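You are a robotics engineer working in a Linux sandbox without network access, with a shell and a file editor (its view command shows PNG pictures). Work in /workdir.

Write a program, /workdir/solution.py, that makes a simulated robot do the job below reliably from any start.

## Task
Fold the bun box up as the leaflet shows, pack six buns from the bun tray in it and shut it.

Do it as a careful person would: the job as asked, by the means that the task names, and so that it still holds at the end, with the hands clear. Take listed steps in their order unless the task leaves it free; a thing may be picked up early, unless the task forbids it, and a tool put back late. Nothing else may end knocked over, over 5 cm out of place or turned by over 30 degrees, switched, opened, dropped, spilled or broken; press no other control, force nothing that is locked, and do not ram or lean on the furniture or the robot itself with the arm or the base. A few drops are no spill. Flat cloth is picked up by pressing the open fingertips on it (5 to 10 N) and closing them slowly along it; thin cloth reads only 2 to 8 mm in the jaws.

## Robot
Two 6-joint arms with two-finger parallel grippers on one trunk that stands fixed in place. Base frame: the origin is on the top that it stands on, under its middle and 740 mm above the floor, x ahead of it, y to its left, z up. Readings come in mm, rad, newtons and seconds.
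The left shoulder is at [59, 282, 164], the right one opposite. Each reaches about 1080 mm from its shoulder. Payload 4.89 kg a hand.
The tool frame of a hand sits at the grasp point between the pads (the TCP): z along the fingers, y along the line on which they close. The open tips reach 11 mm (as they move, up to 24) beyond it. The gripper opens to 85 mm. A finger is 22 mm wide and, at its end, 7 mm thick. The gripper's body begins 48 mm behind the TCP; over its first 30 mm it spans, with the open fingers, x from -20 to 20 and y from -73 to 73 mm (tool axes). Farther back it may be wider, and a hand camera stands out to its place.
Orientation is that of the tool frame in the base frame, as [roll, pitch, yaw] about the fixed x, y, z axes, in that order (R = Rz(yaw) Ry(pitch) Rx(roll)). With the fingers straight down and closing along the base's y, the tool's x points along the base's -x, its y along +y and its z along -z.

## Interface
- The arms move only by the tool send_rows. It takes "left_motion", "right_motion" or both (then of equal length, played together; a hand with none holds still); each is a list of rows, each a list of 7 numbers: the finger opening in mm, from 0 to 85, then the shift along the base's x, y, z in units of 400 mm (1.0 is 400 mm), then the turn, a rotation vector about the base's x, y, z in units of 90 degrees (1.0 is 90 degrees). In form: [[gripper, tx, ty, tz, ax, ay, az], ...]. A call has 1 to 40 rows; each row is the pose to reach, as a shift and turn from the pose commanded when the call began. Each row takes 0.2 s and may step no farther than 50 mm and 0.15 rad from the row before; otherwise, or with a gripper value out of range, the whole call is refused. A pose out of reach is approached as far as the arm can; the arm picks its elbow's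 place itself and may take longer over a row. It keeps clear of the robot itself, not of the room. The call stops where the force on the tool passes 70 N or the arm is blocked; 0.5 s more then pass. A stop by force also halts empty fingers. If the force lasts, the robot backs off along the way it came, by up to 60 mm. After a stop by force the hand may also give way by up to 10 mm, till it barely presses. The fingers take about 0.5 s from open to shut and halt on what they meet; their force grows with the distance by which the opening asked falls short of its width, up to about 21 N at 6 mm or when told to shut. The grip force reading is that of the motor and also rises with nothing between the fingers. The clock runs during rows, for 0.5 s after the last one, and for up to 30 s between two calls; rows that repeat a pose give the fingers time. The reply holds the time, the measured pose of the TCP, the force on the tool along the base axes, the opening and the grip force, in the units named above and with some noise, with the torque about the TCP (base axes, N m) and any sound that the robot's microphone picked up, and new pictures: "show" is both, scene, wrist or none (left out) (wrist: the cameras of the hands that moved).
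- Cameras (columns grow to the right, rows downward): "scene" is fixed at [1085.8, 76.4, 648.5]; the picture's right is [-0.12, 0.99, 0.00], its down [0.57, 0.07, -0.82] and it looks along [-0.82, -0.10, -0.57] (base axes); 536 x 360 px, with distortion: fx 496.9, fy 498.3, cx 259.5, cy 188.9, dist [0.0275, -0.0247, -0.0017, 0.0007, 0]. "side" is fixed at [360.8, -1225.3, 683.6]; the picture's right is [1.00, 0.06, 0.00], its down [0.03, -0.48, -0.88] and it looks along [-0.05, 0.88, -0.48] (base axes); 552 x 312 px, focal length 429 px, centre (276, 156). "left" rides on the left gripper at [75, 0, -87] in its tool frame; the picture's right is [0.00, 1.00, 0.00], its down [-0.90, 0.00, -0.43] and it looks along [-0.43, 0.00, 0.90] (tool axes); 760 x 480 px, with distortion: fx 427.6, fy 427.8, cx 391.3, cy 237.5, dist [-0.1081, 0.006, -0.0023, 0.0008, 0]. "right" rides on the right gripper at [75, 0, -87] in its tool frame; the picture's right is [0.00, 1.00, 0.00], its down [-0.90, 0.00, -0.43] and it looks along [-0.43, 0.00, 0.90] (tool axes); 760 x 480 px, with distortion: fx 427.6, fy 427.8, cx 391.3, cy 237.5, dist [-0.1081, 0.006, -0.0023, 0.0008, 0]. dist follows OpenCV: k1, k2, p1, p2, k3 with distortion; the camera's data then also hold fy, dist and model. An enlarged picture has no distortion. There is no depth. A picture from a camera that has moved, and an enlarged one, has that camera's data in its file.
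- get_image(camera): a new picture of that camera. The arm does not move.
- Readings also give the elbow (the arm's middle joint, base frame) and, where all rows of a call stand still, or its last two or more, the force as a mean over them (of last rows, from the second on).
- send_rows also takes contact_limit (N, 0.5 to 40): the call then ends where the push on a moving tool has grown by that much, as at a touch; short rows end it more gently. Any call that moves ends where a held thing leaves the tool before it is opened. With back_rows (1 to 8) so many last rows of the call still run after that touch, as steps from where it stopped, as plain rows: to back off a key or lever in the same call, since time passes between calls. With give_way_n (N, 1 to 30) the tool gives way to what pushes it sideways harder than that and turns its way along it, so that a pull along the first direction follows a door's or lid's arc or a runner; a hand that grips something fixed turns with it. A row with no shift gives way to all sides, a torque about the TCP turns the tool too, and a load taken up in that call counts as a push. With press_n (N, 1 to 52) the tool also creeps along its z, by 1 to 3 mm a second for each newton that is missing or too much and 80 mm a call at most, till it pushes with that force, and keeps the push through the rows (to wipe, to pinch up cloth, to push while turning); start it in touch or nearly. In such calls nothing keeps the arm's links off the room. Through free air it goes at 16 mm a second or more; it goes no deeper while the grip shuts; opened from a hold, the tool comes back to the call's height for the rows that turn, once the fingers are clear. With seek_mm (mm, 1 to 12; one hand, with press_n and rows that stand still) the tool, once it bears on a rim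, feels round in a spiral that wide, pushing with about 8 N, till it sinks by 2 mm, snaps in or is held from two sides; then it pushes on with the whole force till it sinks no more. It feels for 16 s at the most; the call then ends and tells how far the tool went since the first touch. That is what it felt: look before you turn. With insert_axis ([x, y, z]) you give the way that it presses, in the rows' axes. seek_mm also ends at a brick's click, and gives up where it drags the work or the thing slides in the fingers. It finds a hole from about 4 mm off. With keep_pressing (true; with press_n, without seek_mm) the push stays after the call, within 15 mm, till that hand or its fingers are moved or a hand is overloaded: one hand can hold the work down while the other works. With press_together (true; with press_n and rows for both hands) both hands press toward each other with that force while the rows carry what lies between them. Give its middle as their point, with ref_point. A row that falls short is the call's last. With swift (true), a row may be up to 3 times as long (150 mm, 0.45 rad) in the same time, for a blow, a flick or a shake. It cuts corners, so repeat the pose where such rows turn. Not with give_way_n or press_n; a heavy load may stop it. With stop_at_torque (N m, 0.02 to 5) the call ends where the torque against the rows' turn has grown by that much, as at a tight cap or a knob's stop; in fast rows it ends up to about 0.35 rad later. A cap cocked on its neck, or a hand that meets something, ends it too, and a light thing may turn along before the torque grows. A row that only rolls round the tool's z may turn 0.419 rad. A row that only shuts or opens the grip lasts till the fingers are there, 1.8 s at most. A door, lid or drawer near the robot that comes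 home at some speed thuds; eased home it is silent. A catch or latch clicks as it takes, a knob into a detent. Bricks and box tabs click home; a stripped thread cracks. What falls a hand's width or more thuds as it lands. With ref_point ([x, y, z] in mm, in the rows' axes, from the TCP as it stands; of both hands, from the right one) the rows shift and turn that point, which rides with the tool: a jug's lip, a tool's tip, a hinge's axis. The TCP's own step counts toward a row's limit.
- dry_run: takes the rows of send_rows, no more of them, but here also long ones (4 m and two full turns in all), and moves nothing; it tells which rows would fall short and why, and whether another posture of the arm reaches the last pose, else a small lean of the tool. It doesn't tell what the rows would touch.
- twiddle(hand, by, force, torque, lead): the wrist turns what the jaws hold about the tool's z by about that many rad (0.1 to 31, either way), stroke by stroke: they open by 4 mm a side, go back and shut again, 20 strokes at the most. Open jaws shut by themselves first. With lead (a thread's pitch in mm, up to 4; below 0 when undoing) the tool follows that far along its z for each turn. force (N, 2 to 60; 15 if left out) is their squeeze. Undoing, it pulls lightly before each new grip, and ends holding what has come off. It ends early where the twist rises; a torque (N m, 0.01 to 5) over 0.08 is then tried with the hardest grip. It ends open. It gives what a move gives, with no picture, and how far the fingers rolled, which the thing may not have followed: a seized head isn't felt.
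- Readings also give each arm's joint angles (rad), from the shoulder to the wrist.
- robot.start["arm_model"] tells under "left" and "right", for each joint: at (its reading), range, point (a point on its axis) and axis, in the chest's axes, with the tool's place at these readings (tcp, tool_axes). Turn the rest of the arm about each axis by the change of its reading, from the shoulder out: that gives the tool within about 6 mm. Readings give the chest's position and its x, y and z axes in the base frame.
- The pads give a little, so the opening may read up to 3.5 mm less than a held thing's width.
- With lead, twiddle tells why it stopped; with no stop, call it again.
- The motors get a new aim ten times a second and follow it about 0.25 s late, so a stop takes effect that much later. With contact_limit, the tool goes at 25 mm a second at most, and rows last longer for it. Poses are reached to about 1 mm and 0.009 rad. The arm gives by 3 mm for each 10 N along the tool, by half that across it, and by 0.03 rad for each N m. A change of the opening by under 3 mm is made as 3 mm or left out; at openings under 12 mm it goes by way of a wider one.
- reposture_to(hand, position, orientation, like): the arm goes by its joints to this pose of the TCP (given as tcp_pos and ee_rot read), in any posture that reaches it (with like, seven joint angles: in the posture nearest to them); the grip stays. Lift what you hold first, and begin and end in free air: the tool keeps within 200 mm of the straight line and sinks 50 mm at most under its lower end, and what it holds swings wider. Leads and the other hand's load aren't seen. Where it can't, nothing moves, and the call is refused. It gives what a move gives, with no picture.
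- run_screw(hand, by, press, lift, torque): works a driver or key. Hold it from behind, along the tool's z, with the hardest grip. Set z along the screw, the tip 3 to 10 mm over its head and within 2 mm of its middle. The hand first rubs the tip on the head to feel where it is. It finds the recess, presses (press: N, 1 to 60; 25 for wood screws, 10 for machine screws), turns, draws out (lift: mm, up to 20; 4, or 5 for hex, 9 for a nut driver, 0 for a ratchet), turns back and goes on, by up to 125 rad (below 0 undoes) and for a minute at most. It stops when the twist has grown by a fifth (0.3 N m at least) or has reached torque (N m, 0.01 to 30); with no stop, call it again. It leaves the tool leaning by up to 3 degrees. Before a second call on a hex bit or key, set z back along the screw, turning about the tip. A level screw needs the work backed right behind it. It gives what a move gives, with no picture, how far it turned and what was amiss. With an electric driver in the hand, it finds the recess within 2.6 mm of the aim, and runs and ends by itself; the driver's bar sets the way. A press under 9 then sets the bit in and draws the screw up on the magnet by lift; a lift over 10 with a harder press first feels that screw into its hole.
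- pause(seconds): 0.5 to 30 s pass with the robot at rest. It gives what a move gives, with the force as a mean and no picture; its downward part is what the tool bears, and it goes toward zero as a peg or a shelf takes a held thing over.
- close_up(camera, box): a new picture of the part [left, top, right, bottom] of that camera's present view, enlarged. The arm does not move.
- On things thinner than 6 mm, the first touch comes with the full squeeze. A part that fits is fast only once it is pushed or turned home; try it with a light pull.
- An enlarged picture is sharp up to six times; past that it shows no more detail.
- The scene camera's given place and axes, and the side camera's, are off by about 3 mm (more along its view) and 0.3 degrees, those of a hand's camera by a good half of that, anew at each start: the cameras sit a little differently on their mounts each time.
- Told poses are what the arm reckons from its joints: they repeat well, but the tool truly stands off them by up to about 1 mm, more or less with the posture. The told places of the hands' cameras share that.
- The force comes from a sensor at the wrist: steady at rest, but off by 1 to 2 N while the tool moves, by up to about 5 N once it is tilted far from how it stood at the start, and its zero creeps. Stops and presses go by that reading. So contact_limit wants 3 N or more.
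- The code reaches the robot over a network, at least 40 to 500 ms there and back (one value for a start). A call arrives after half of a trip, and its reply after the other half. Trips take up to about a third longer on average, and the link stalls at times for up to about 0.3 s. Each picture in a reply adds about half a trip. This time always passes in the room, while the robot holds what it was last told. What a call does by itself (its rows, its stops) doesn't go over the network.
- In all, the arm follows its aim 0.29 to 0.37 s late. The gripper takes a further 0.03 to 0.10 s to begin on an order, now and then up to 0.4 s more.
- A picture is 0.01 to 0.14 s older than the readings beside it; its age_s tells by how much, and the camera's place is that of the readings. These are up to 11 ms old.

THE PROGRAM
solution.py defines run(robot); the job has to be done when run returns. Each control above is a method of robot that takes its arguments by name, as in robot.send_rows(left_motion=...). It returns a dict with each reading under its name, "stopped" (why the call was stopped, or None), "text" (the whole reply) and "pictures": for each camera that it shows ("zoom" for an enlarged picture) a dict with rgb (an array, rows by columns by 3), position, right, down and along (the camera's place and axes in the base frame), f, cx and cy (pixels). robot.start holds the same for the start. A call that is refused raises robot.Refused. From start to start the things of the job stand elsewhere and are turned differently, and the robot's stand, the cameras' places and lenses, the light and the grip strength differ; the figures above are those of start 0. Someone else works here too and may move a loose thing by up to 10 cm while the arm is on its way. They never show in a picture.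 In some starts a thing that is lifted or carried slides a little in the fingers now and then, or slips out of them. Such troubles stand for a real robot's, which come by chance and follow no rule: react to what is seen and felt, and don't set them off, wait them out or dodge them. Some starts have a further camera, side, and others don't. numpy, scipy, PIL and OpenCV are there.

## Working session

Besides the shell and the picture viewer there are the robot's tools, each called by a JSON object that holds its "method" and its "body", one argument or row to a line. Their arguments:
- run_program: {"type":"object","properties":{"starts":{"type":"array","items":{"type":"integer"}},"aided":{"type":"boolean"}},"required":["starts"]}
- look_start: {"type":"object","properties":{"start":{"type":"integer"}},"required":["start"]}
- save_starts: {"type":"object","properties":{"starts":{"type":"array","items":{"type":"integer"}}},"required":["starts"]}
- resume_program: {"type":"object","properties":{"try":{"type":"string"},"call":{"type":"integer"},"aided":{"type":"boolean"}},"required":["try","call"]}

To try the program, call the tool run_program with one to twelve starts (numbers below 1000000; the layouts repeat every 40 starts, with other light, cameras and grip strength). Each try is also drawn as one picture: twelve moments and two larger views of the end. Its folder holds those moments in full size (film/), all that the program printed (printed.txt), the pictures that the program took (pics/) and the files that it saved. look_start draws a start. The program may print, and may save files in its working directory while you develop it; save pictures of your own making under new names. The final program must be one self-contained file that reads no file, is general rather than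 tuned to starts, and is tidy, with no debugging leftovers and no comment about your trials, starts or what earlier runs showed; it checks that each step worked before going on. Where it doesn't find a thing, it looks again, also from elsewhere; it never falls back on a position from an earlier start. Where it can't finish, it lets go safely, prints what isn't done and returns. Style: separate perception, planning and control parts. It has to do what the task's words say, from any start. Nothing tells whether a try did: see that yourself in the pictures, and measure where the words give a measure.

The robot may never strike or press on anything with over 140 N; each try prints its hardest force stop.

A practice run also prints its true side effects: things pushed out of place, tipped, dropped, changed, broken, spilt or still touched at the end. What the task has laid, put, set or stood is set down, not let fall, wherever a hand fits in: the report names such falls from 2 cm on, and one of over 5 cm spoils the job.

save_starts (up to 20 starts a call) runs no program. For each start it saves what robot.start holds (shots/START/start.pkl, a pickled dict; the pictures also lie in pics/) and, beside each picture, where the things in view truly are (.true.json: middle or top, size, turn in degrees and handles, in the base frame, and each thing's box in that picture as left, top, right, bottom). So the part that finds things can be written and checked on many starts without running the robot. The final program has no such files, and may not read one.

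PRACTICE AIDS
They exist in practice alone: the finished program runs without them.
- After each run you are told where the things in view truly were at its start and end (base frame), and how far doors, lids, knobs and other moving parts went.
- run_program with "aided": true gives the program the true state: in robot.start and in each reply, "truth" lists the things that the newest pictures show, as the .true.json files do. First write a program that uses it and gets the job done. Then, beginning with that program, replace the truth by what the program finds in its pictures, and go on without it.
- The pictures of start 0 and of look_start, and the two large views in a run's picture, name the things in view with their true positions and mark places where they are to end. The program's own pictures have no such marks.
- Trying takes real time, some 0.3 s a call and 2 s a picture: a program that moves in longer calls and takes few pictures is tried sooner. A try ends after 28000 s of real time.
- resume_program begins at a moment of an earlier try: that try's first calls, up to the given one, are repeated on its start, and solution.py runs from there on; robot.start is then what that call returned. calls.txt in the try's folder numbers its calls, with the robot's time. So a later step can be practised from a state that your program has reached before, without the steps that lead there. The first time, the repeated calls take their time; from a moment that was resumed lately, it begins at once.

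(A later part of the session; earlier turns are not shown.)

```bash
cd /workdir; grep -l "rad 194" runs/*/log.txt; grep -h -A9 -E "bend" runs/03[7-9]_start*/log.txt | cut -c1-260 | head -30; grep -h -E "above|set l|open l" runs/03[7-9]_start*/log.txt | cut -c1-200 | head -6
```

```text
runs/037_start6/log.txt
[482|905] bend r p[138.4 -69.   29. ] err [-0.6  0.3  4.6] 0.4deg F[-5.0, -2.1, 12.3] O[2.6, 0.1, 0.9] gap 0.0/24.1  
[484|908] edge r p[141.2 -69.1  29.7] err [-13.8   1.3   5.3] 0.5deg F[-1.5, 0.1, 0.6] O[1.0, 0.3, 1.0] gap 0.0/23.8 stopped in row 4 (right hand): the force on the tool changed by as much as was asked; the  
rad 194.80901035276565
[491|924] b106 r p[379.9 -86.3 204.4] err [ 1.1 -0.2  2. ] 0.2deg F[0.2, 1.1, 2.8] O[0.7, 0.6, 0.9] gap 0.0/23.9  
   T  ([422.0, -78.0, 2.0], 86.0, 0) {'lid flap': 55.9, 'lid': 22.6, 'left lid wing': 92.9}
[505|958] rel r p[192.7 -72.6 179.8] err [ 0.2  0.4 -0.2] 0.2deg F[0.5, 0.4, -0.9] O[0.2, 0.5, 1.2] gap 0.0/27.2  
   T  ([421.0, -78.0, 2.0], 86.0, 0) {'lid flap': 53.7, 'lid': 9.5}
[507|962] lift r p[192.5 -73.  260.2] err [0.  0.  0.2] 0.3deg F[0.4, 0.9, -1.5] O[0.4, 0.5, 1.0] gap 0.0/27.6  
[508|964]  l p[443.  -84.2  52.3] err [1.  0.2 0.4] 0.1deg F[0.3, 0.3, 0.6] O[0.4, 0.9, -1.6] gap 9.7/34.1  
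[510|965]  l p[443.  -84.3  52.3] err [1.  0.1 0.4] 0.1deg F[0.2, 0.4, 0.9] O[0.3, 0.8, -1.5] gap 40.5/0.0  
[521|979] above l p[175.4 139.9  32.6] err [-0.6 -0.1  0.2] 0.2deg F[0.2, 0.3, 2.2] O[0.3, 1.3, -0.5] gap 46.0/2.0  
[527|989] set l p[ 331.4 -145.    32.3] err [-0.5  0.3 -0.6] 0.1deg F[0.0, 0.2, 0.6] O[0.4, 1.4, -0.3] gap 46.0/2.0  
[529|991] open l p[ 331.3 -145.1  133. ] err [-0.6  0.2  0.1] 0.1deg F[0.2, 0.4, 0.2] O[0.3, 1.4, -0.3] gap 57.6/0.0  
[533|996] above l p[260.1 169.   32.7] err [-0.9  1.   0.3] 0.2deg F[-0.2, 0.6, 2.4] O[0.0, 1.2, -0.8] gap 46.7/2.1  
[539|1004] set l p[336.  -85.   32.3] err [-0.1  0.5 -0.6] 0.2deg F[-0.5, -0.2, 1.0] O[0.2, 1.3, -0.4] gap 46.7/2.2  
[541|1007] open l p[335.7 -85.2 133. ] err [-0.4  0.3  0.1] 0.2deg F[-0.5, 0.4, 0.4] O[0.3, 1.3, -0.6] gap 57.2/0.1  
```

```bash
cd /workdir && ls && wc -l src/*.py dev/trace.py && cat mkd
```

```text
__pycache__
dev
last
mk
mkd
pics
runs
shots
solution.py
src
start0
tmp
   84 src/00_head.py
   68 src/10_box.py
  181 src/20_arm.py
  211 src/30_view.py
  113 src/32_room.py
  122 src/40_room.py
  299 src/42_ways.py
  181 src/44_plan.py
  111 src/46_route.py
  116 src/50_arms.py
  120 src/52_skills.py
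  251 src/60_job.py
   68 dev/trace.py
 1925 total
#!/bin/bash
# dev build; optional: ./mkd TRY CALL  -> resume state from that try's log
cd /workdir; cat src/*.py dev/trace.py > solution.py
if [ -n "$1" ]; then echo "RESUME = $(grep -h "STATE {'call': $2," runs/$1/log.txt | head -1 | sed 's/.*STATE //')" >> solution.py; tail -1 solution.py | cut -c1-150; fi
python3 -m py_compile solution.py
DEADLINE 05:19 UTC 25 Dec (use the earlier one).
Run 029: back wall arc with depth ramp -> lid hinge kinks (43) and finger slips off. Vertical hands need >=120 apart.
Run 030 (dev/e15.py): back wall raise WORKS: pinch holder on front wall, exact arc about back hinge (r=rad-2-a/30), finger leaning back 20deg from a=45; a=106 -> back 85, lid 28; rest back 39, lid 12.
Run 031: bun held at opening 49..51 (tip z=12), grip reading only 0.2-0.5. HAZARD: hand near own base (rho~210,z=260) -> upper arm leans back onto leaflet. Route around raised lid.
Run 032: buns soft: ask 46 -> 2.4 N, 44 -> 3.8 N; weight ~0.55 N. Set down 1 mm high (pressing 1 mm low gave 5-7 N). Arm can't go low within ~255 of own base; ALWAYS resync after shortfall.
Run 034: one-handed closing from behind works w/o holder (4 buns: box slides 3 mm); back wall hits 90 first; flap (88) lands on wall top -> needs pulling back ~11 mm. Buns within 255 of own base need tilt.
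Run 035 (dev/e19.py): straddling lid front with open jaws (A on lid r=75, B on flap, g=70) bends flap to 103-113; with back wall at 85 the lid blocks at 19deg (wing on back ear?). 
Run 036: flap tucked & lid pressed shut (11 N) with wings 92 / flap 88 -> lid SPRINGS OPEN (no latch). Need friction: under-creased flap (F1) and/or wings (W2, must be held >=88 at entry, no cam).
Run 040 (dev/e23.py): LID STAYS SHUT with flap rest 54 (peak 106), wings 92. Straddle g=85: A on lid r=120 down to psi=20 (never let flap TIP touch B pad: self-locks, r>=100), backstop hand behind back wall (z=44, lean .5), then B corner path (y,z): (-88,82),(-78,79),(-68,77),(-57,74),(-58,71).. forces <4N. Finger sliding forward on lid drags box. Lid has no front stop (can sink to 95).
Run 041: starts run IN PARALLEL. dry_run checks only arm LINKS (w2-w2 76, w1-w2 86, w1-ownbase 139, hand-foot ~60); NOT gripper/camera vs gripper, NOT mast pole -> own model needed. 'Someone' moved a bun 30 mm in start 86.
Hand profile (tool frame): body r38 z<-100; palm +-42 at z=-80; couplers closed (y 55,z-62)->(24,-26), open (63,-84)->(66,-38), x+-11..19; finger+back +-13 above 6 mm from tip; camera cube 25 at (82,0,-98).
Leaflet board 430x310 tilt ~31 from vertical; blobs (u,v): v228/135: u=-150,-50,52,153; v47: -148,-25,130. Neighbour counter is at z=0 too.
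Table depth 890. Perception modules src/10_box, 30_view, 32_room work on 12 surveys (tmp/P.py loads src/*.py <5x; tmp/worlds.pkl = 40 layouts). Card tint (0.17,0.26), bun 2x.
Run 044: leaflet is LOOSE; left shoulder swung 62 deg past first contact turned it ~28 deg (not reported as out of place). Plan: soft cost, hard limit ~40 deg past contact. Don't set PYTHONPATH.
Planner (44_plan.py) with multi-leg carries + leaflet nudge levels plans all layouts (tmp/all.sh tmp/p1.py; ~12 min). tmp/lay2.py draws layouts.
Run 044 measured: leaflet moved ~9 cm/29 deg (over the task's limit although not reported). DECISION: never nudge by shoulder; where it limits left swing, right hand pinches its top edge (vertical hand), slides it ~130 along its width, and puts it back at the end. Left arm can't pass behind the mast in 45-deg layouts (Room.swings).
```

```bash
cd /workdir && cat src/00_head.py src/10_box.py src/20_arm.py
```

```text
"""Folds the bun box up, packs six buns in it and shuts it.

Lengths are in mm and angles in degrees. The parts, in this order: the models of the box and
the arms, perception, planning, control, and the job that ties them together.
"""
import copy
import itertools
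import re
from collections import namedtuple

import cv2
import numpy as np
from scipy.sparse import csr_matrix
from scipy.sparse.csgraph import dijkstra
from scipy.spatial.transform import Rotation

X, Y, UP = np.eye(3)
DOWN = -UP
HANDS = ('left', 'right')


class Trouble(Exception):
    """A step did not go as planned."""


class NoRoom(Trouble):
    """The planner finds no way."""


def other(hand):
    return HANDS[hand == 'left']


def sin(degrees):
    return np.sin(np.radians(degrees))


def cos(degrees):
    return np.cos(np.radians(degrees))


def wrap(degrees):
    return (degrees + 180) % 360 - 180


def vec(*values):
    return np.array(values, float)


def dot(a, b):
    return np.einsum('...i,...i->...', a, b)


def norm(v):
    return np.sqrt(dot(v, v))


def unit(v):
    v = np.asarray(v, float)
    return v / (norm(v)[..., None] + 1e-12)


def turn(axis, degrees):
    return Rotation.from_rotvec(unit(axis) * np.radians(degrees)).as_matrix()


def heading(degrees):
    return np.stack([cos(degrees), sin(degrees), 0 * np.asarray(degrees)], -1)


def yaw_matrix(degrees):
    x = heading(degrees)
    return np.stack([x, np.cross(UP, x), np.broadcast_to(UP, x.shape)], -1)


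def to_world(spot, points):
    """Points of a frame that lies on the table at spot (x, y, yaw), in the base frame."""
    return np.asarray(points, float) @ yaw_matrix(spot[2]).T + vec(spot[0], spot[1], 0)


def to_local(spot, points):
    return (np.asarray(points, float) - vec(spot[0], spot[1], 0)) @ yaw_matrix(spot[2])


# ---------------------------------------------------------------- model: the things of the job

# The box frame lies under the middle of the box's floor, with y toward the lid. A panel turns up
# about the line that lies `hinge` along `out` in the flat blank.
Panel = namedtuple('Panel', 'parent out hinge outline')

CARD = 3
BUN_RADIUS = 26
TRAY_HALF = vec(100, 145)
TRAY_PLACES = np.array([(x, y, 0) for x in (-45, 45) for y in (-90, 0, 90)], float)
LEAFLET_HALF_WIDTH, LEAFLET_LENGTH, LEAFLET_LEAN = 215, 310, 31
SIDES = {'left': -1, 'right': 1}
ENDS = {'front': -1, 'back': 1}


def symmetric(*half):
    return np.array(half + tuple((-x, y) for x, y in half[::-1]), float)


def blank_panels():
    panels = {
        'floor': Panel(None, Y, 0, symmetric((99, -74), (99, 74))),
        'front': Panel('floor', -Y, 74, symmetric((99, -125), (99, -74))),
        'rim': Panel('front', -Y, 125, symmetric((97, -132), (97, -125))),
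        'inner': Panel('rim', -Y, 132, symmetric((94.5, -179.5), (97, -132))),
        'back': Panel('floor', Y, 74, symmetric((99, 74), (99, 124.5))),
        'lid': Panel('back', Y, 124.5, symmetric((95.5, 124.5), (95.5, 263))),
        'flap': Panel('lid', Y, 263, symmetric((90, 263), (78.5, 305.5))),
    }
    for side, sx in SIDES.items():
        panels[f'{side} wall'] = Panel('floor', sx * X, 99, vec(sx, 1) * vec(
            (99, -71), (150.5, -71), (150.5, 71), (99, 71)))
        panels[f'{side} wing'] = Panel('lid', sx * X, 95, vec(sx, 1) * vec(
            (95, 130), (120, 147), (138.5, 177), (138.5, 240), (95, 257)))
        for end, sy in ENDS.items():
            panels[f'{side} {end} ear'] = Panel(f'{side} wall', sy * Y, 71, vec(sx, sy) * vec(
                (103, 71), (149, 71), (149, 113), (138, 129.5), (103, 129.5)))
    return panels


PANELS = blank_panels()


def panel_frames(folds):
    """For each panel, the turn and shift that take it from the flat blank to its place."""
    frames = {}
    for name, (parent, out, hinge, _) in PANELS.items():
        R, t = frames.get(parent, (np.eye(3), np.zeros(3)))
        if folds.get(name):
            own, pivot = turn(np.cross(out, UP), folds[name]), out * hinge + UP * CARD / 2
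            R, t = R @ own, t + R @ (pivot - own @ pivot)
        frames[name] = R, t
    return frames


def on_panel(frame, points, level=CARD / 2):
    R, t = frame
    return np.asarray(points) @ R[:, :2].T + level * R[:, 2] + t


def along_outline(outline, step):
    """Points along a polygon, and its direction at each."""
    points, ways = [], []
    for a, b in zip(outline, np.roll(outline, -1, 0)):
        count = max(1, round(norm(b - a) / step))
        points += [a + (b - a) * (i + 0.5) / count for i in range(count)]
        ways += [unit(b - a)] * count
    return np.array(points), np.array(ways)
# ---------------------------------------------------------------- model: the arms

Pose = namedtuple('Pose', 'p R gap')
Capsules = namedtuple('Capsules', 'a b r')

SIDE = {'left': 1, 'right': -1}
SHOULDER = {hand: vec(60, 420 * side, 164) for hand, side in SIDE.items()}
UPPER_ARM, FOREARM, WRIST_OFFSET, WRIST_LINK, WRIST_TO_TCP = 425, 392.2, 133.3, 100, 242
CAMERA_TILT = 25.5

# The capsules of an arm: shoulder, upper arm, elbow, forearm, two wrist links, and from HAND on
# the hand's body, palm, camera, two knuckles and, from FINGERS on, two fingers.
ARM_RADII = vec(66, 52, 58, 42, 48, 41, 40, 22, 21, 11, 11, 11, 11)
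WRIST, HAND, FINGERS = 4, 6, 11


def capsules(*items):
    a, b, r = zip(*items)
    return Capsules(np.array(a, float), np.array(b, float), np.array(r, float))


def join(*groups):
    return Capsules(*(np.concatenate(field) for field in zip(*groups)))


def some(group, index):
    return Capsules(group.a[..., index, :], group.b[..., index, :], group.r[index])


MAST = capsules(((0, 0, 0), (0, 0, 900), 24), ((0, 0, 0), (0, 0, 25), 50),
                ((15, 0, 70), (-90, 0, 70), 35))
PEDESTAL = {hand: capsules((at - 164 * UP, at, 76)) for hand, at in SHOULDER.items()}


def clearance(one, two):
    """The least distance between two groups of capsules; both may come in batches."""
    a, u, b, v = (np.asarray(part, np.float32)
                  for part in (one.a, one.b - one.a, two.a, two.b - two.a))

    def pairs(p, q):
        return np.tensordot(p, q, (-1, -1)) if q.ndim == 2 else p @ q.swapaxes(-1, -2)

    uu, vv = dot(u, u)[..., None] + 1e-3, dot(v, v)[..., None, :] + 1e-3
    uv, uw = pairs(u, v), dot(u, a)[..., None] - pairs(u, b)
    vw = pairs(a, v) - dot(v, b)[..., None, :]
    ww = dot(a, a)[..., None] + dot(b, b)[..., None, :] - 2 * pairs(a, b)
    s = np.clip((uv * vw - vv * uw) / (1.00001 * uu * vv - uv * uv), 0, 1)
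    t = np.clip((uv * s + vw) / vv, 0, 1)
    s = np.clip((uv * t - uw) / uu, 0, 1)
    apart = np.sqrt(abs(ww + s * (s * uu + 2 * (uw - t * uv)) + t * (t * vv - 2 * vw)))
    return (apart - np.float32(one.r[:, None] + two.r)).min((-1, -2))


def tip_reach(gap):
    """How far the fingertips stand out beyond the TCP at this opening."""
    return 24 + 57.15 * (np.sqrt(1 - (np.asarray(gap) / 114.3 - 0.0924) ** 2) - 0.9957)


def tool_axes(along, closing):
    z = unit(along)
    y = unit(closing - z * dot(closing, z))
    return np.column_stack([np.cross(y, z), y, z])


def tip_at(point, R, gap=0):
    return Pose(point - R[:, 2] * tip_reach(gap), R, gap)


def shifted(pose, by):
    return pose._replace(p=pose.p + by)


def stack(poses):
    return Pose(*(np.array(field, float) for field in zip(*poses)))


def placed(spot, pose):
    """Poses given in the box frame, in the base frame; a batch of spots adds a first axis."""
    spot = np.asarray(spot, float)
    spot = spot.reshape(spot.shape[:-1] + (1,) * np.ndim(pose.gap) + (3,))
    M = yaw_matrix(spot[..., 2])
    p = dot(M, pose.p[..., None, :]) + spot * vec(1, 1, 0)
    return Pose(p, M @ pose.R, pose.gap + 0 * p[..., 0])


def hand_segments(pose):
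    """The two ends of each capsule from HAND on."""
    p, (x, y, z) = pose.p, np.moveaxis(pose.R, -1, 0)
    gap = np.asarray(pose.gap, float)[..., None]
    wide = gap / 85
    ends = [(p - 255 * z, p - 135 * z), (p - 76 * z - 22 * y, p - 76 * z + 22 * y),
            (p + 82 * x - 98 * z, p + 45 * x - 116 * z)]
    ends += [(p + s * (52 + 13 * wide) * y - (62 + 22 * wide) * z,
              p + s * (22 + 44 * wide) * y - (26 + 12 * wide) * z) for s in (1, -1)]
    ends += [(p + s * (gap / 2 + 4) * y - (45 + 5 * wide) * z,
              p + s * (gap / 2 + 2) * y + (tip_reach(gap) - 10) * z) for s in (1, -1)]
    return ends


def as_capsules(ends, radii):
    return Capsules(*(np.stack(np.broadcast_arrays(*field), -2) for field in zip(*ends)), radii)


def hand_capsules(pose):
    return as_capsules(hand_segments(pose), ARM_RADII[HAND:])


def wrist_axes(hand, p, z):
    """The wrist's centre from the shoulder, the arm's plane and the axis of the fifth joint."""
    side = SIDE[hand]
    wrist = p - WRIST_TO_TCP * z - SHOULDER[hand]
    out = np.maximum(norm(wrist[..., :2]), WRIST_OFFSET + 1)
    swing = np.degrees(np.arctan2(wrist[..., 1], wrist[..., 0])
                       + side * np.arcsin(WRIST_OFFSET / out))
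    ahead = heading(swing)
    inward = side * np.cross(ahead, UP)
    return wrist, swing, ahead, inward, side * unit(np.cross(inward, z))


class Arm:
    """The joint angles and the capsules of an arm at a pose, or at a batch of poses."""

    def __init__(self, hand, pose):
        z, x = pose.R[..., 2], pose.R[..., 0]
        wrist, self.swing, ahead, inward, fifth = wrist_axes(hand, pose.p, z)
        span = wrist - WRIST_LINK * fifth
        far, high = dot(span, ahead), span[..., 2]
        self.bend = np.degrees(np.arccos(np.clip(
            (far ** 2 + high ** 2 - UPPER_ARM ** 2 - FOREARM ** 2) / (2 * UPPER_ARM * FOREARM),
            -1, 1)))
        self.lean = np.degrees(np.arctan2(far, high) - np.arctan2(
            FOREARM * sin(self.bend), UPPER_ARM + FOREARM * cos(self.bend)))
        self.roll = np.degrees(np.arctan2(dot(np.cross(fifth, x), z), -dot(fifth, x)))
        base = SHOULDER[hand]
        elbow = base + UPPER_ARM * (ahead * sin(self.lean)[..., None]
                                    + UP * cos(self.lean)[..., None])
        centre = base + wrist
        first = centre - WRIST_LINK * fifth - WRIST_OFFSET * inward
        ends = [(base + 38 * inward, base + 150 * inward),
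                (base + 138 * inward, elbow + 138 * inward),
                (elbow + 20 * inward, elbow + 145 * inward), (elbow, first),
                (first, first + 110 * inward), (centre - 122 * fifth, centre)]
        self.hand = hand
        self.body = as_capsules(ends + hand_segments(pose), ARM_RADII)

    def own_margin(self):
        """How far the arm is from its joints' ends and from its own pedestal and shoulder."""
        joints = np.minimum.reduce([2 * (168 - abs(self.roll)), 3 * (160 - self.bend),
                                    self.bend - 15, 160 - abs(self.swing)])
        return np.minimum.reduce([
            joints,
            clearance(some(self.body, slice(WRIST, None)), PEDESTAL[self.hand]) - 16,
            clearance(some(self.body, slice(WRIST + 1, None)), some(self.body, slice(2))) - 20])


def rolled(hand, p, z, roll):
    """The tool's axes, given its z and the angle of the last joint."""
    fifth = wrist_axes(hand, p, z)[4]
    x = np.cross(z, fifth) * sin(roll)[..., None] - fifth * cos(roll)[..., None]
    return np.stack([x, np.cross(z, x), z], -1)




def stance_of(hand, pose):
    """A pose as numbers between which the arm moves well.

    They are the TCP's bearing and distance from the shoulder, its height, two tilts and the roll.
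    """
    out = pose.p - SHOULDER[hand]
    bearing = np.degrees(np.arctan2(out[1], out[0]))
    tilts = (pose.R[:, 2] @ yaw_matrix(bearing))[:2]
    return vec(bearing, norm(out[:2]), pose.p[2], *tilts, Arm(hand, pose).roll)


def posed(hand, stances, gap):
    bearing, out, height, ahead, aside, roll = np.moveaxis(stances, -1, 0)
    p = SHOULDER[hand] * (1, 1, 0) + out[..., None] * heading(bearing) + height[..., None] * UP
    z = np.stack([ahead, aside, -np.sqrt(1 - ahead ** 2 - aside ** 2)], -1)
    z = dot(yaw_matrix(bearing), z[..., None, :])
    return Pose(p, rolled(hand, p, z, roll), gap + 0 * roll)
```

```bash
cd /workdir && cat src/30_view.py src/32_room.py src/40_room.py
```

```text
# ---------------------------------------------------------------- perception

CARD_TINT = vec(0.17, 0.26)  # log(red / green) and log(green / blue) of the card; a bun has twice that


class View:
    """A picture without distortion. `brown` is 0 on grey things, 1 on card and about 2 on a bun."""

    def __init__(self, picture, blockers, error):
        self.origin = vec(*picture['position'])
        self.axes = np.column_stack([picture[key] for key in ('right', 'down', 'along')])
        self.focal = vec(picture['f'], picture.get('fy', picture['f']))
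        self.centre = vec(picture['cx'], picture['cy'])
        self.blockers, self.error = blockers, error
        rgb = np.float32(picture['rgb'])
        if picture.get('dist') is not None:
            K = np.diag([*self.focal, 1])
            K[:2, 2] = self.centre
            rgb = cv2.undistort(rgb, K, vec(*picture['dist']))
        self.size = vec(*rgb.shape[1::-1])
        logs = np.log(cv2.GaussianBlur(rgb, (0, 0), 0.7) + 6)
        self.light = logs.mean(2)
        tint = logs[..., :2] - logs[..., 1:]
        lit = tint[self.light > np.log(70)]
        low, high = np.percentile(lit.sum(1), (10, 35))
        tint -= np.median(lit[(lit.sum(1) >= low) & (lit.sum(1) <= high)], 0)
        self.brown = np.float32(np.minimum(tint.sum(2) / CARD_TINT.sum(),
                                           tint[..., 0] / CARD_TINT[0] + 0.4))

    def project(self, points, mount=np.zeros(6)):
        """Pixels of points; mount shifts and turns the camera in its own axes."""
        p = (points - self.origin) @ self.axes - mount[:3]
        p = p - np.cross(np.radians(mount[3:]), p)
        return p[..., :2] / np.maximum(p[..., 2:], 10) * self.focal + self.centre

    def frames(self, pixels):
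        return ((pixels > 3) & (pixels < self.size - 4)).all(-1)

    def sees(self, points):
        """Which points are in the picture and not hidden by the robot."""
        seen = self.frames(self.project(points)) & ((points - self.origin) @ self.axes[:, 2] > 30)
        ends = points[seen][:, None]
        rays = Capsules(ends * 0 + self.origin, ends, vec(0))
        seen[seen] = clearance(rays, self.blockers) > 4
        return seen

    def from_above(self, image, height, step):
        """An image as it lies on a level plane, and where it shows that plane."""
        seen = np.uint8(self.sees(table_grid(height, 10)))
        pixels = self.project(table_grid(height, step))
        seen = cv2.resize(cv2.erode(seen, None), pixels.shape[1::-1]) > 0
        return sample(image, pixels), seen & self.frames(pixels)


TABLE_LOW, TABLE_HIGH = vec(-500, -800), vec(900, 800)


def table_grid(height, step):
    """Points over the robot's surroundings, indexed by x and y."""
    x, y = np.meshgrid(*(np.arange(low + step / 2, high, step)
                         for low, high in zip(TABLE_LOW, TABLE_HIGH)), indexing='ij')
    return np.stack([x, y, 0 * x + height], -1)


def sample(image, pixels):
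    pixels = np.float32(np.clip(pixels, -9, 9999))
    return cv2.remap(image, pixels[..., 0], pixels[..., 1], cv2.INTER_LINEAR,
                     borderMode=cv2.BORDER_REPLICATE)


def box_solids(spot, folds):
    """The corners of each panel."""
    return [to_world(spot, np.vstack([on_panel(frame, PANELS[name].outline, level)
                                      for level in (0, CARD)]))
            for name, frame in panel_frames(folds).items()]


def filled(shape, clouds):
    mask = np.zeros(shape, np.uint8)
    for cloud in clouds:
        hull = cv2.convexHull(np.int32(np.clip(cloud, -5000, 5000) * 8))
        cv2.fillConvexPoly(mask, hull, 1, shift=3)
    return mask


def search_box(views, folds, near=(200, 0), yaws=range(0, 360, 5)):
    """The spot at which the box's shape covers the card in the views best."""
    step, half = 5, 90
    maps = []
    for view in views:
        brown, seen = view.from_above(view.brown, CARD, step)
        maps.append(np.float32(np.clip(1 - 2.5 * abs(brown - 1), -1, 1) * seen))
    best = (-np.inf, None)
    for yaw in yaws:
        solids, score = box_solids((*near, yaw), folds), 0
        for view, card in zip(views, maps):
            eye = view.origin
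            shadows = [eye + (s - eye) * (eye[2] - CARD) / np.maximum(eye[2] - s[:, 2:], 40)
                       for s in solids]
            inside = filled((2 * half + 1,) * 2, [(s[:, 1::-1] - near[::-1]) / step + half
                                                  for s in shadows])
            pattern = 2 * np.float32(inside) - cv2.dilate(inside, np.ones((11, 11)))
            score = score + cv2.filter2D(card, -1, pattern, borderType=cv2.BORDER_CONSTANT)
        at = np.unravel_index(score.argmax(), score.shape)
        best = max(best, (score[at], (*(TABLE_LOW + (vec(*at) + 0.5) * step), yaw)))
    return vec(*best[1])


OUTLINES = {name: along_outline(panel.outline, 6) for name, panel in PANELS.items()}


def outline_points(spot, folds):
    """Points along the panels' edges: on the underside, on the top, and a little farther along."""
    parts = []
    for name, frame in panel_frames(folds).items():
        points, ways = OUTLINES[name]
        parts.append([on_panel(frame, points, 0), on_panel(frame, points, CARD),
                      on_panel(frame, points + ways, 0)])
    return to_world(spot, np.concatenate(parts, 1))


def silhouette(view, spot, folds, mount):
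    """The edge points that stand against the background: level, index, pixel and outward normal."""
    points = outline_points(spot, folds)
    under, top, farther = pixels = view.project(points, mount)
    mask = filled(view.brown.shape, [view.project(s, mount) for s in box_solids(spot, folds)])
    index = np.tile(np.flatnonzero(view.sees(points[1])), 2)
    normal = unit(farther - under)[index, ::-1] * vec(1, -1)
    normal[len(index) // 2:] *= -1
    level = np.int_(dot((top - under)[index], normal) > 0)
    at = pixels[level, index]
    if not len(at):
        return level, index, at, normal
    beside = at[:, None] + normal[:, None] * vec(2.5, 5, 8)[:, None]
    keep = (sample(mask, beside) == 0).all(1) & view.frames(beside).all(1)
    return level[keep], index[keep], at[keep], normal[keep]


def edge_offsets(view, at, normal, reach):
    """How far out along each normal the card ends, and whether it does so within reach."""
    steps = np.arange(-reach - 3, reach + 4.)
    line = at[:, None] + normal[:, None] * steps[:, None]
    brown = np.clip(sample(view.brown, line), 0, 1.2)
    inner, outer = (brown[:, :-6] + brown[:, 1:-5]) / 2, (brown[:, 5:-1] + brown[:, 6:]) / 2
    drop = (inner - outer) * (inner > 0.7) * (outer < 0.6) * view.frames(line[:, 3:-3])
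    slope = brown[:, 2:-4] - brown[:, 4:-2]
    best = (drop * (1 + slope) * (1 - 0.3 * abs(steps[3:-3]) / reach)).argmax(1)
    rows = np.arange(len(at))
    window = brown[rows[:, None], best[:, None] + np.arange(1, 6)]
    share = (window - outer[rows, best, None]) / np.maximum(drop[rows, best, None], 0.1)
    return steps[best + 3] + share.sum(1) - 2.5, drop[rows, best] > 0.35


Fit = namedtuple('Fit', 'spot folds share error')


def fit_box(views, spot, folds, loose, reaches=(24, 16, 8, 4, 3)):
    """Fits the box's silhouette to the views. `loose` tells how far each free fold may be off."""
    names, size = list(loose), 3 + len(loose)
    start = np.concatenate([spot, [folds.get(name, 0) for name in names], np.zeros(6 * len(views))])
    spread = np.concatenate([(40, 40, 15), list(loose.values())]
                            + [np.repeat((view.error, view.error / 10), 3) for view in views])
    state = start.copy()

    def shape(values):
        return values[:3], {**folds, **dict(zip(names, values[3:]))}

    for reach in reaches:
        nudged = [outline_points(*shape(state[:size] + 0.1 * e)) for e in np.eye(size)]
        points = outline_points(*shape(state[:size]))
        slopes, misses, wanted = [np.zeros((0, len(state)))], [np.zeros(0)], 0
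        for i, view in enumerate(views):
            own = slice(size + 6 * i, size + 6 * i + 6)
            level, index, at, normal = silhouette(view, *shape(state[:size]), state[own])
            if not len(at):
                continue
            offset, found = edge_offsets(view, at, normal, reach)
            moved = [view.project(p[level, index], state[own]) for p in nudged]
            moved += [view.project(points[level, index], state[own] + 0.1 * e) for e in np.eye(6)]
            slope = np.zeros((len(at), len(state)))
            slope[:, np.r_[:size, own]] = dot(np.array(moved) - at, normal).T / 0.1
            slopes.append(slope[found])
            misses.append(offset[found])
            wanted += len(at)
        slope, miss = np.vstack(slopes), np.concatenate(misses)
        change = np.zeros(len(state))
        for scale in (reach, reach / 2, reach / 4, reach / 4):
            weight = 1 / (1 + ((miss - slope @ change) / scale) ** 2) ** 2 / reach ** 2
            doubt = np.linalg.inv(slope.T * weight @ slope + np.diag(spread ** -2.))
            change = doubt @ (slope.T * weight @ miss + (start - state) / spread ** 2)
        state += change
    share = np.sum(abs(miss - slope @ change) < 2) / (wanted + 10)
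    return Fit(*shape(state[:size]), share, np.sqrt(doubt[0, 0] + doubt[1, 1] + 4 * doubt[2, 2]))


def shows_rather(views, spot, folds, instead):
    """From -1 to 1: how much more the views show the box with these folds than with the others."""
    votes = [np.zeros(0)]
    for view in views:
        one, two = (filled(view.brown.shape, [view.project(s) for s in box_solids(spot, shape)])
                    for shape in (folds, instead))
        for shape, mask, sign in ((folds, one > two, 1), (instead, two > one, -1)):
            points = outline_points(spot, shape)[1]
            points = np.vstack([points, (points + np.roll(points, 5, 0)) / 2])
            points = points[view.sees(points)]
            if len(points):
                pixels = view.project(points)[:, None] + 4 * heading(np.arange(0, 360, 60))[:, :2]
                telling = (sample(cv2.erode(np.uint8(mask), None), pixels) > 0) & view.frames(pixels)
                votes.append(sign * np.sign(sample(view.brown, pixels)[telling] - 0.55) / view.error)
    votes = np.concatenate(votes)
    return votes.sum() / (abs(votes).sum() + 5)
def bun_map(views, step):
    """From above: 1 where the views show a bun, -1 where they show none, 0 where none sees."""
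    total, count = 0, 0.2
    for view in views:
        brown, seen = view.from_above(view.brown, 20, step)
        total, count = total + np.clip(3 * (brown - 1.3), -1, 1) * seen, count + seen
    return np.float32(total / count)


def bun_scores(views, step):
    """From above: up to 1 where a bun-coloured disc of a bun's size lies."""
    span = np.arange(-14, 15) * step
    radius = np.hypot(*np.meshgrid(span, span))
    disc, ring = radius < BUN_RADIUS - 2, abs(radius - BUN_RADIUS - 10) < 5
    pattern = 0.6 * disc / disc.sum() - 0.4 * ring / ring.sum()
    return cv2.filter2D(bun_map(views, step), -1, pattern)


def search_tray(views):
    """The tray's spot, from the pattern of its buns, and how clearly each bun shows."""
    step, best = 4, (-np.inf,)
    scores = bun_scores(views, step)
    for yaw in range(0, 180, 2):
        shifts = np.int_(np.round(to_world((0, 0, yaw), TRAY_PLACES)[:, :2] / step))
        each = np.array([np.roll(scores, -shift, (0, 1)) for shift in shifts])
        total = np.maximum(each, 0).sum(0)
        i, j = np.unravel_index(total.argmax(), total.shape)
        best = max(best, (total[i, j], i, j, yaw, list(each[:, i, j])))
    return vec(*(TABLE_LOW + (vec(*best[1:3]) + 0.5) * step), best[3]), vec(*best[4])


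def find_buns(views, least=0.45):
    """The places of all buns that the views show."""
    step, buns = 3, []
    scores = bun_scores(views, step)
    while scores.max() > least:
        i, j = np.unravel_index(scores.argmax(), scores.shape)
        buns.append(vec(*(TABLE_LOW + (vec(i, j) + 0.5) * step), 0))
        cv2.circle(scores, (int(j), int(i)), 14, -1, -1)
    return buns


# The middles of the leaflet's pictures, and of the white between them: across and up the board.
LEAFLET_PICTURES = [(u, v) for u in (-150, -50, 52, 153) for v in (135, 226)] + [
    (-148, 50), (-25, 47), (130, 45)]
LEAFLET_WHITE = [(u, v) for u in (-197, -101, 1, 103, 197) for v in (110, 185, 262)] + [
    (-88, 25), (-85, 75), (60, 25), (60, 65), (193, 45), (0, 292), (100, 292)]


def on_leaflet(points):
    u, v = np.transpose(points)
    return np.stack([u, v * sin(LEAFLET_LEAN), v * cos(LEAFLET_LEAN)], -1)


def search_leaflet(views, box):
    """The spot of the leaflet's foot, somewhere beyond the box's lid, and how well it matches."""
    marks = on_leaflet(LEAFLET_PICTURES + LEAFLET_WHITE)
    pictures = len(LEAFLET_PICTURES)
    browns = [cv2.GaussianBlur(np.clip(view.brown, 0, 1), (0, 0), 2) for view in views]

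    def scores(spots):
        points = dot(yaw_matrix(spots[:, 2])[:, None], marks[:, None]) + (spots * vec(1, 1, 0))[:, None]
        total = 0
        for view, brown in zip(views, browns):
            pixels = view.project(points)
            seen, value = view.frames(pixels), sample(brown, pixels)
            means = [(value * seen)[:, part].sum(1) / (seen[:, part].sum(1) + 1e-6)
                     for part in (slice(pictures), slice(pictures, None))]
            facing = dot(view.origin - spots * vec(1, 1, 0), heading(spots[:, 2] - 90)) > -150
            total = total + (means[0] - means[1]) * facing * np.minimum(
                seen[:, :pictures].sum(1), seen[:, pictures:].sum(1) / 2)
        return total

    grid = np.array(list(itertools.product(range(-500, 501, 20), range(200, 801, 20), [0])))
    spots = np.vstack([to_world(box, grid) + (box[2] + yaw) * UP for yaw in range(-60, 61, 5)])
    for size in (1, 0.4, 0.15):
        found = np.concatenate([scores(part) for part in np.array_split(spots, 4)])
        best = spots[np.argsort(-found)[:12]]
        spots = (best[:, None] + size * vec(10, 10, 2.5) * list(
            itertools.product((-1, 0, 1), repeat=3))).reshape(-1, 3)
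    return best[0], found.max()


def search_table_edge(views, leaflet, on_table):
    """The table's front edge: the line that the views agree on at the table's height.

    Gives a spot on the edge with y toward the wall, and how clearly the edge shows.
    """
    step, best = 2, (-np.inf, None)
    maps = []
    for view in views:
        light, seen = view.from_above(view.light, 0, step)
        brown = view.from_above(view.brown, 0, step)[0]
        bare = cv2.erode(np.uint8(seen & (brown < 0.6)), np.ones((7, 7)))
        maps.append(np.dstack([light / 0.06, brown / 0.15, bare]).astype(np.float32))
    along = np.arange(-700, 700, 8)
    for yaw in leaflet[2] + np.arange(-32, 32, 0.5):
        inward = heading(yaw + 90)
        foot = leaflet[:2] @ inward[:2]
        offsets = np.arange(foot - 720, min(foot - 480, np.min(on_table @ inward)), 2)
        if len(offsets) < 5:
            continue
        points = along[:, None] * heading(yaw) + offsets[:, None, None] * inward
        cells = ((points[..., :2] - TABLE_LOW) / step - 0.5)[..., ::-1]
        total = 0
        for view, image in zip(views, maps):
            strip = sample(image, cells)
            bare = strip[1:-1, :, 2] * np.all(cells[1:-1] > 0, -1)
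            contrast = norm(cv2.blur((strip[2:] - strip[:-2])[..., :2], (9, 1)))
            votes = ((np.minimum(contrast, 1) - 0.4) * bare).sum(1)
            total = total + cv2.dilate(votes, np.ones(1 + 2 * int(view.error))).ravel()
        best = max(best, (total.max(), (*(offsets[1 + total.argmax()] * inward[:2]), yaw)))
    return vec(*best[1]), best[0]
# ---------------------------------------------------------------- planning: the room

TABLE_DEPTH = 890
ARMS_APART = 8
MAP_STEP = 3
PASSING_OUT, PASSING_HEIGHTS = (280, 310, 340, 420, 520, 620), (150, 210, 280, 350)


def grown(group, by):
    return group._replace(r=group.r + by)


def lying(spot, group):
    return Capsules(to_world(spot, group.a), to_world(spot, group.b), group.r)


def rectangle_distance(spot, points, middle, half):
    beyond = abs(to_local(spot, points)[..., :2] - middle) - half
    return norm(np.maximum(beyond, 0)) + np.minimum(beyond.max(-1), 0)


def box_capsules(folds):
    """The edges and diagonals of the panels that stand off the table, in the box frame."""
    items = [((0, 0, -50), (0, 0, -50), 0)]
    for name, frame in panel_frames(folds).items():
        corners = on_panel(frame, PANELS[name].outline)
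        if corners[:, 2].max() > 8 and name != 'rim':
            items += [(corners[i - 1], corners[i], 2) for i in range(len(corners))]
            items += [(corners[i], corners[i + 2], 2) for i in range(2)]
    return capsules(*items)


def box_points(*shapes):
    """Points along the box's edges in each of these shapes, in the box frame."""
    points = np.vstack([on_panel(frame, np.vstack([along_outline(PANELS[name].outline, 35)[0],
                                                   PANELS[name].outline]))
                        for folds in shapes for name, frame in panel_frames(folds).items()])
    return points[np.unique(np.round(points / (12, 12, 45) + (0, 0, 0.4)), axis=0,
                            return_index=True)[1]]


class Room:
    """What the arms and the box have to keep clear of. A margin below 0 is too close."""

    def __init__(self, edge, leaflet, tray, buns):
        self.edge, self.leaflet, self.tray, self.buns = edge, leaflet, tray, buns
        across = LEAFLET_HALF_WIDTH - 10
        self.board = lying(leaflet, capsules(*[(*on_leaflet([(-across, v), (across, v)]), 42)
                                               for v in np.linspace(20, LEAFLET_LENGTH - 15, 6)]))
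        self.free = self.free_maps()
        self.swings = dict.fromkeys(HANDS, (-180, 180))
        self.swings = {hand: self.swing_range(hand) for hand in HANDS}

    def swing_range(self, hand):
        """How far an arm can swing to each side before the room stops it."""
        stances = np.array([[[(SIDE[hand] * -10 + way * bearing, out, height, 0, 0, 0)
                              for bearing in range(0, 160, 2)]
                             for out, height in itertools.product(PASSING_OUT, PASSING_HEIGHTS)]
                            for way in (-1, 1)], float)
        arm = Arm(hand, posed(hand, stances, 0))
        passed = arm.swing[np.minimum.accumulate(self.arm_margin(arm), -1) > 0]
        return passed.min(initial=0), passed.max(initial=0)

    def inside(self, points):
        """How far points lie in from the table's front edge."""
        return to_local(self.edge, points)[..., 1]

    def low_things(self, but=None):
        rim = vec(*(TRAY_HALF - 4), 6) * [(1, 1, 1), (1, -1, 1), (-1, -1, 1), (-1, 1, 1)]
        rim = lying(self.tray, capsules(*[(rim[i - 1], rim[i], 11) for i in range(4)]))
        buns = [(bun + 10 * UP, bun + 10 * UP, BUN_RADIUS + 3)
                for bun in self.buns if bun is not but]
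        return join(rim, capsules(*buns)) if buns else rim

    def leaflet_margin(self, body):
        """How far the shoulder and the upper arm are from the leaflet and the room behind it."""
        up = body.b[..., 1, :] - body.a[..., 1, :]
        points = [body.a[..., 0, :], body.b[..., 0, :], body.a[..., 1, :] + up / 6,
                  body.a[..., 1, :] + up / 3]
        x, y, z = np.moveaxis(to_local(self.leaflet, points), -1, 0)
        outside = np.stack([z * sin(LEAFLET_LEAN) - y * cos(LEAFLET_LEAN),
                            abs(x) - LEAFLET_HALF_WIDTH,
                            y * sin(LEAFLET_LEAN) + z * cos(LEAFLET_LEAN) - LEAFLET_LENGTH], -1)
        return (norm(np.maximum(outside, 0)) + np.minimum(outside.max(-1), 0)).min(0) - 62

    def arm_margin(self, arm, things=None):
        """`things` are what the hand may not touch; the tray and its buns if left out."""
        body = arm.body
        depth = np.maximum(self.inside(body.a), self.inside(body.b)) + body.r
        height = (np.minimum(body.a[..., 2], body.b[..., 2]) - body.r)[..., WRIST:FINGERS]
        fixed = join(grown(MAST, 10), grown(PEDESTAL[other(arm.hand)], 20), self.board)
        low, high = self.swings[arm.hand]
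        return np.minimum.reduce([
            8 * np.minimum(arm.swing - low, high - arm.swing) + 10,
            arm.own_margin() - 6, TABLE_DEPTH - 15 - depth.max(-1), height.min(-1),
            self.leaflet_margin(body), clearance(some(body, slice(2, None)), fixed),
            clearance(some(body, slice(HAND, None)), things or self.low_things())])

    def free_maps(self):
        """From above: the margin of card that lies flat, stands as a wall, or stands higher.

        Flat card slides under the robot's feet.
        """
        at = table_grid(0, MAP_STEP)
        flat = np.minimum.reduce([
            rectangle_distance(self.tray, at, 0, TRAY_HALF) - 8, TABLE_DEPTH - 20 - self.inside(at),
            rectangle_distance(self.leaflet, at, (0, 100), (LEAFLET_HALF_WIDTH, 100)) - 25])
        base = np.minimum(*(norm(at[..., :2] - shoulder[:2]) for shoulder in SHOULDER.values()))
        wall = np.minimum.reduce([flat, norm(at) - 60, norm(at + 60 * X) - 70, base - 88])
        return np.stack([flat, wall, np.minimum(wall, base - 215)])

    def box_margin(self, spots, points):
        """The margin of the box's points at each of the spots."""
        at = (points[:, 0] + 1j * points[:, 1]) * np.exp(1j * np.radians(spots[:, 2:]))
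        cells = [np.clip(np.int_((part + spots[:, i:i + 1] - TABLE_LOW[i]) / MAP_STEP),
                         0, self.free.shape[1 + i] - 1) for i, part in enumerate((at.real, at.imag))]
        return self.free[(np.digitize(points[:, 2], (5, 90)), *cells)].min(1)

    def support(self, spots, points):
        """How far the outermost of these points of the box frame lies inside the table's edge."""
        at = dot(yaw_matrix(spots[:, 2])[:, None], np.asarray(points, float)[..., None, :])
        return self.inside(at + (spots * (1, 1, 0))[:, None]).min(-1)
```

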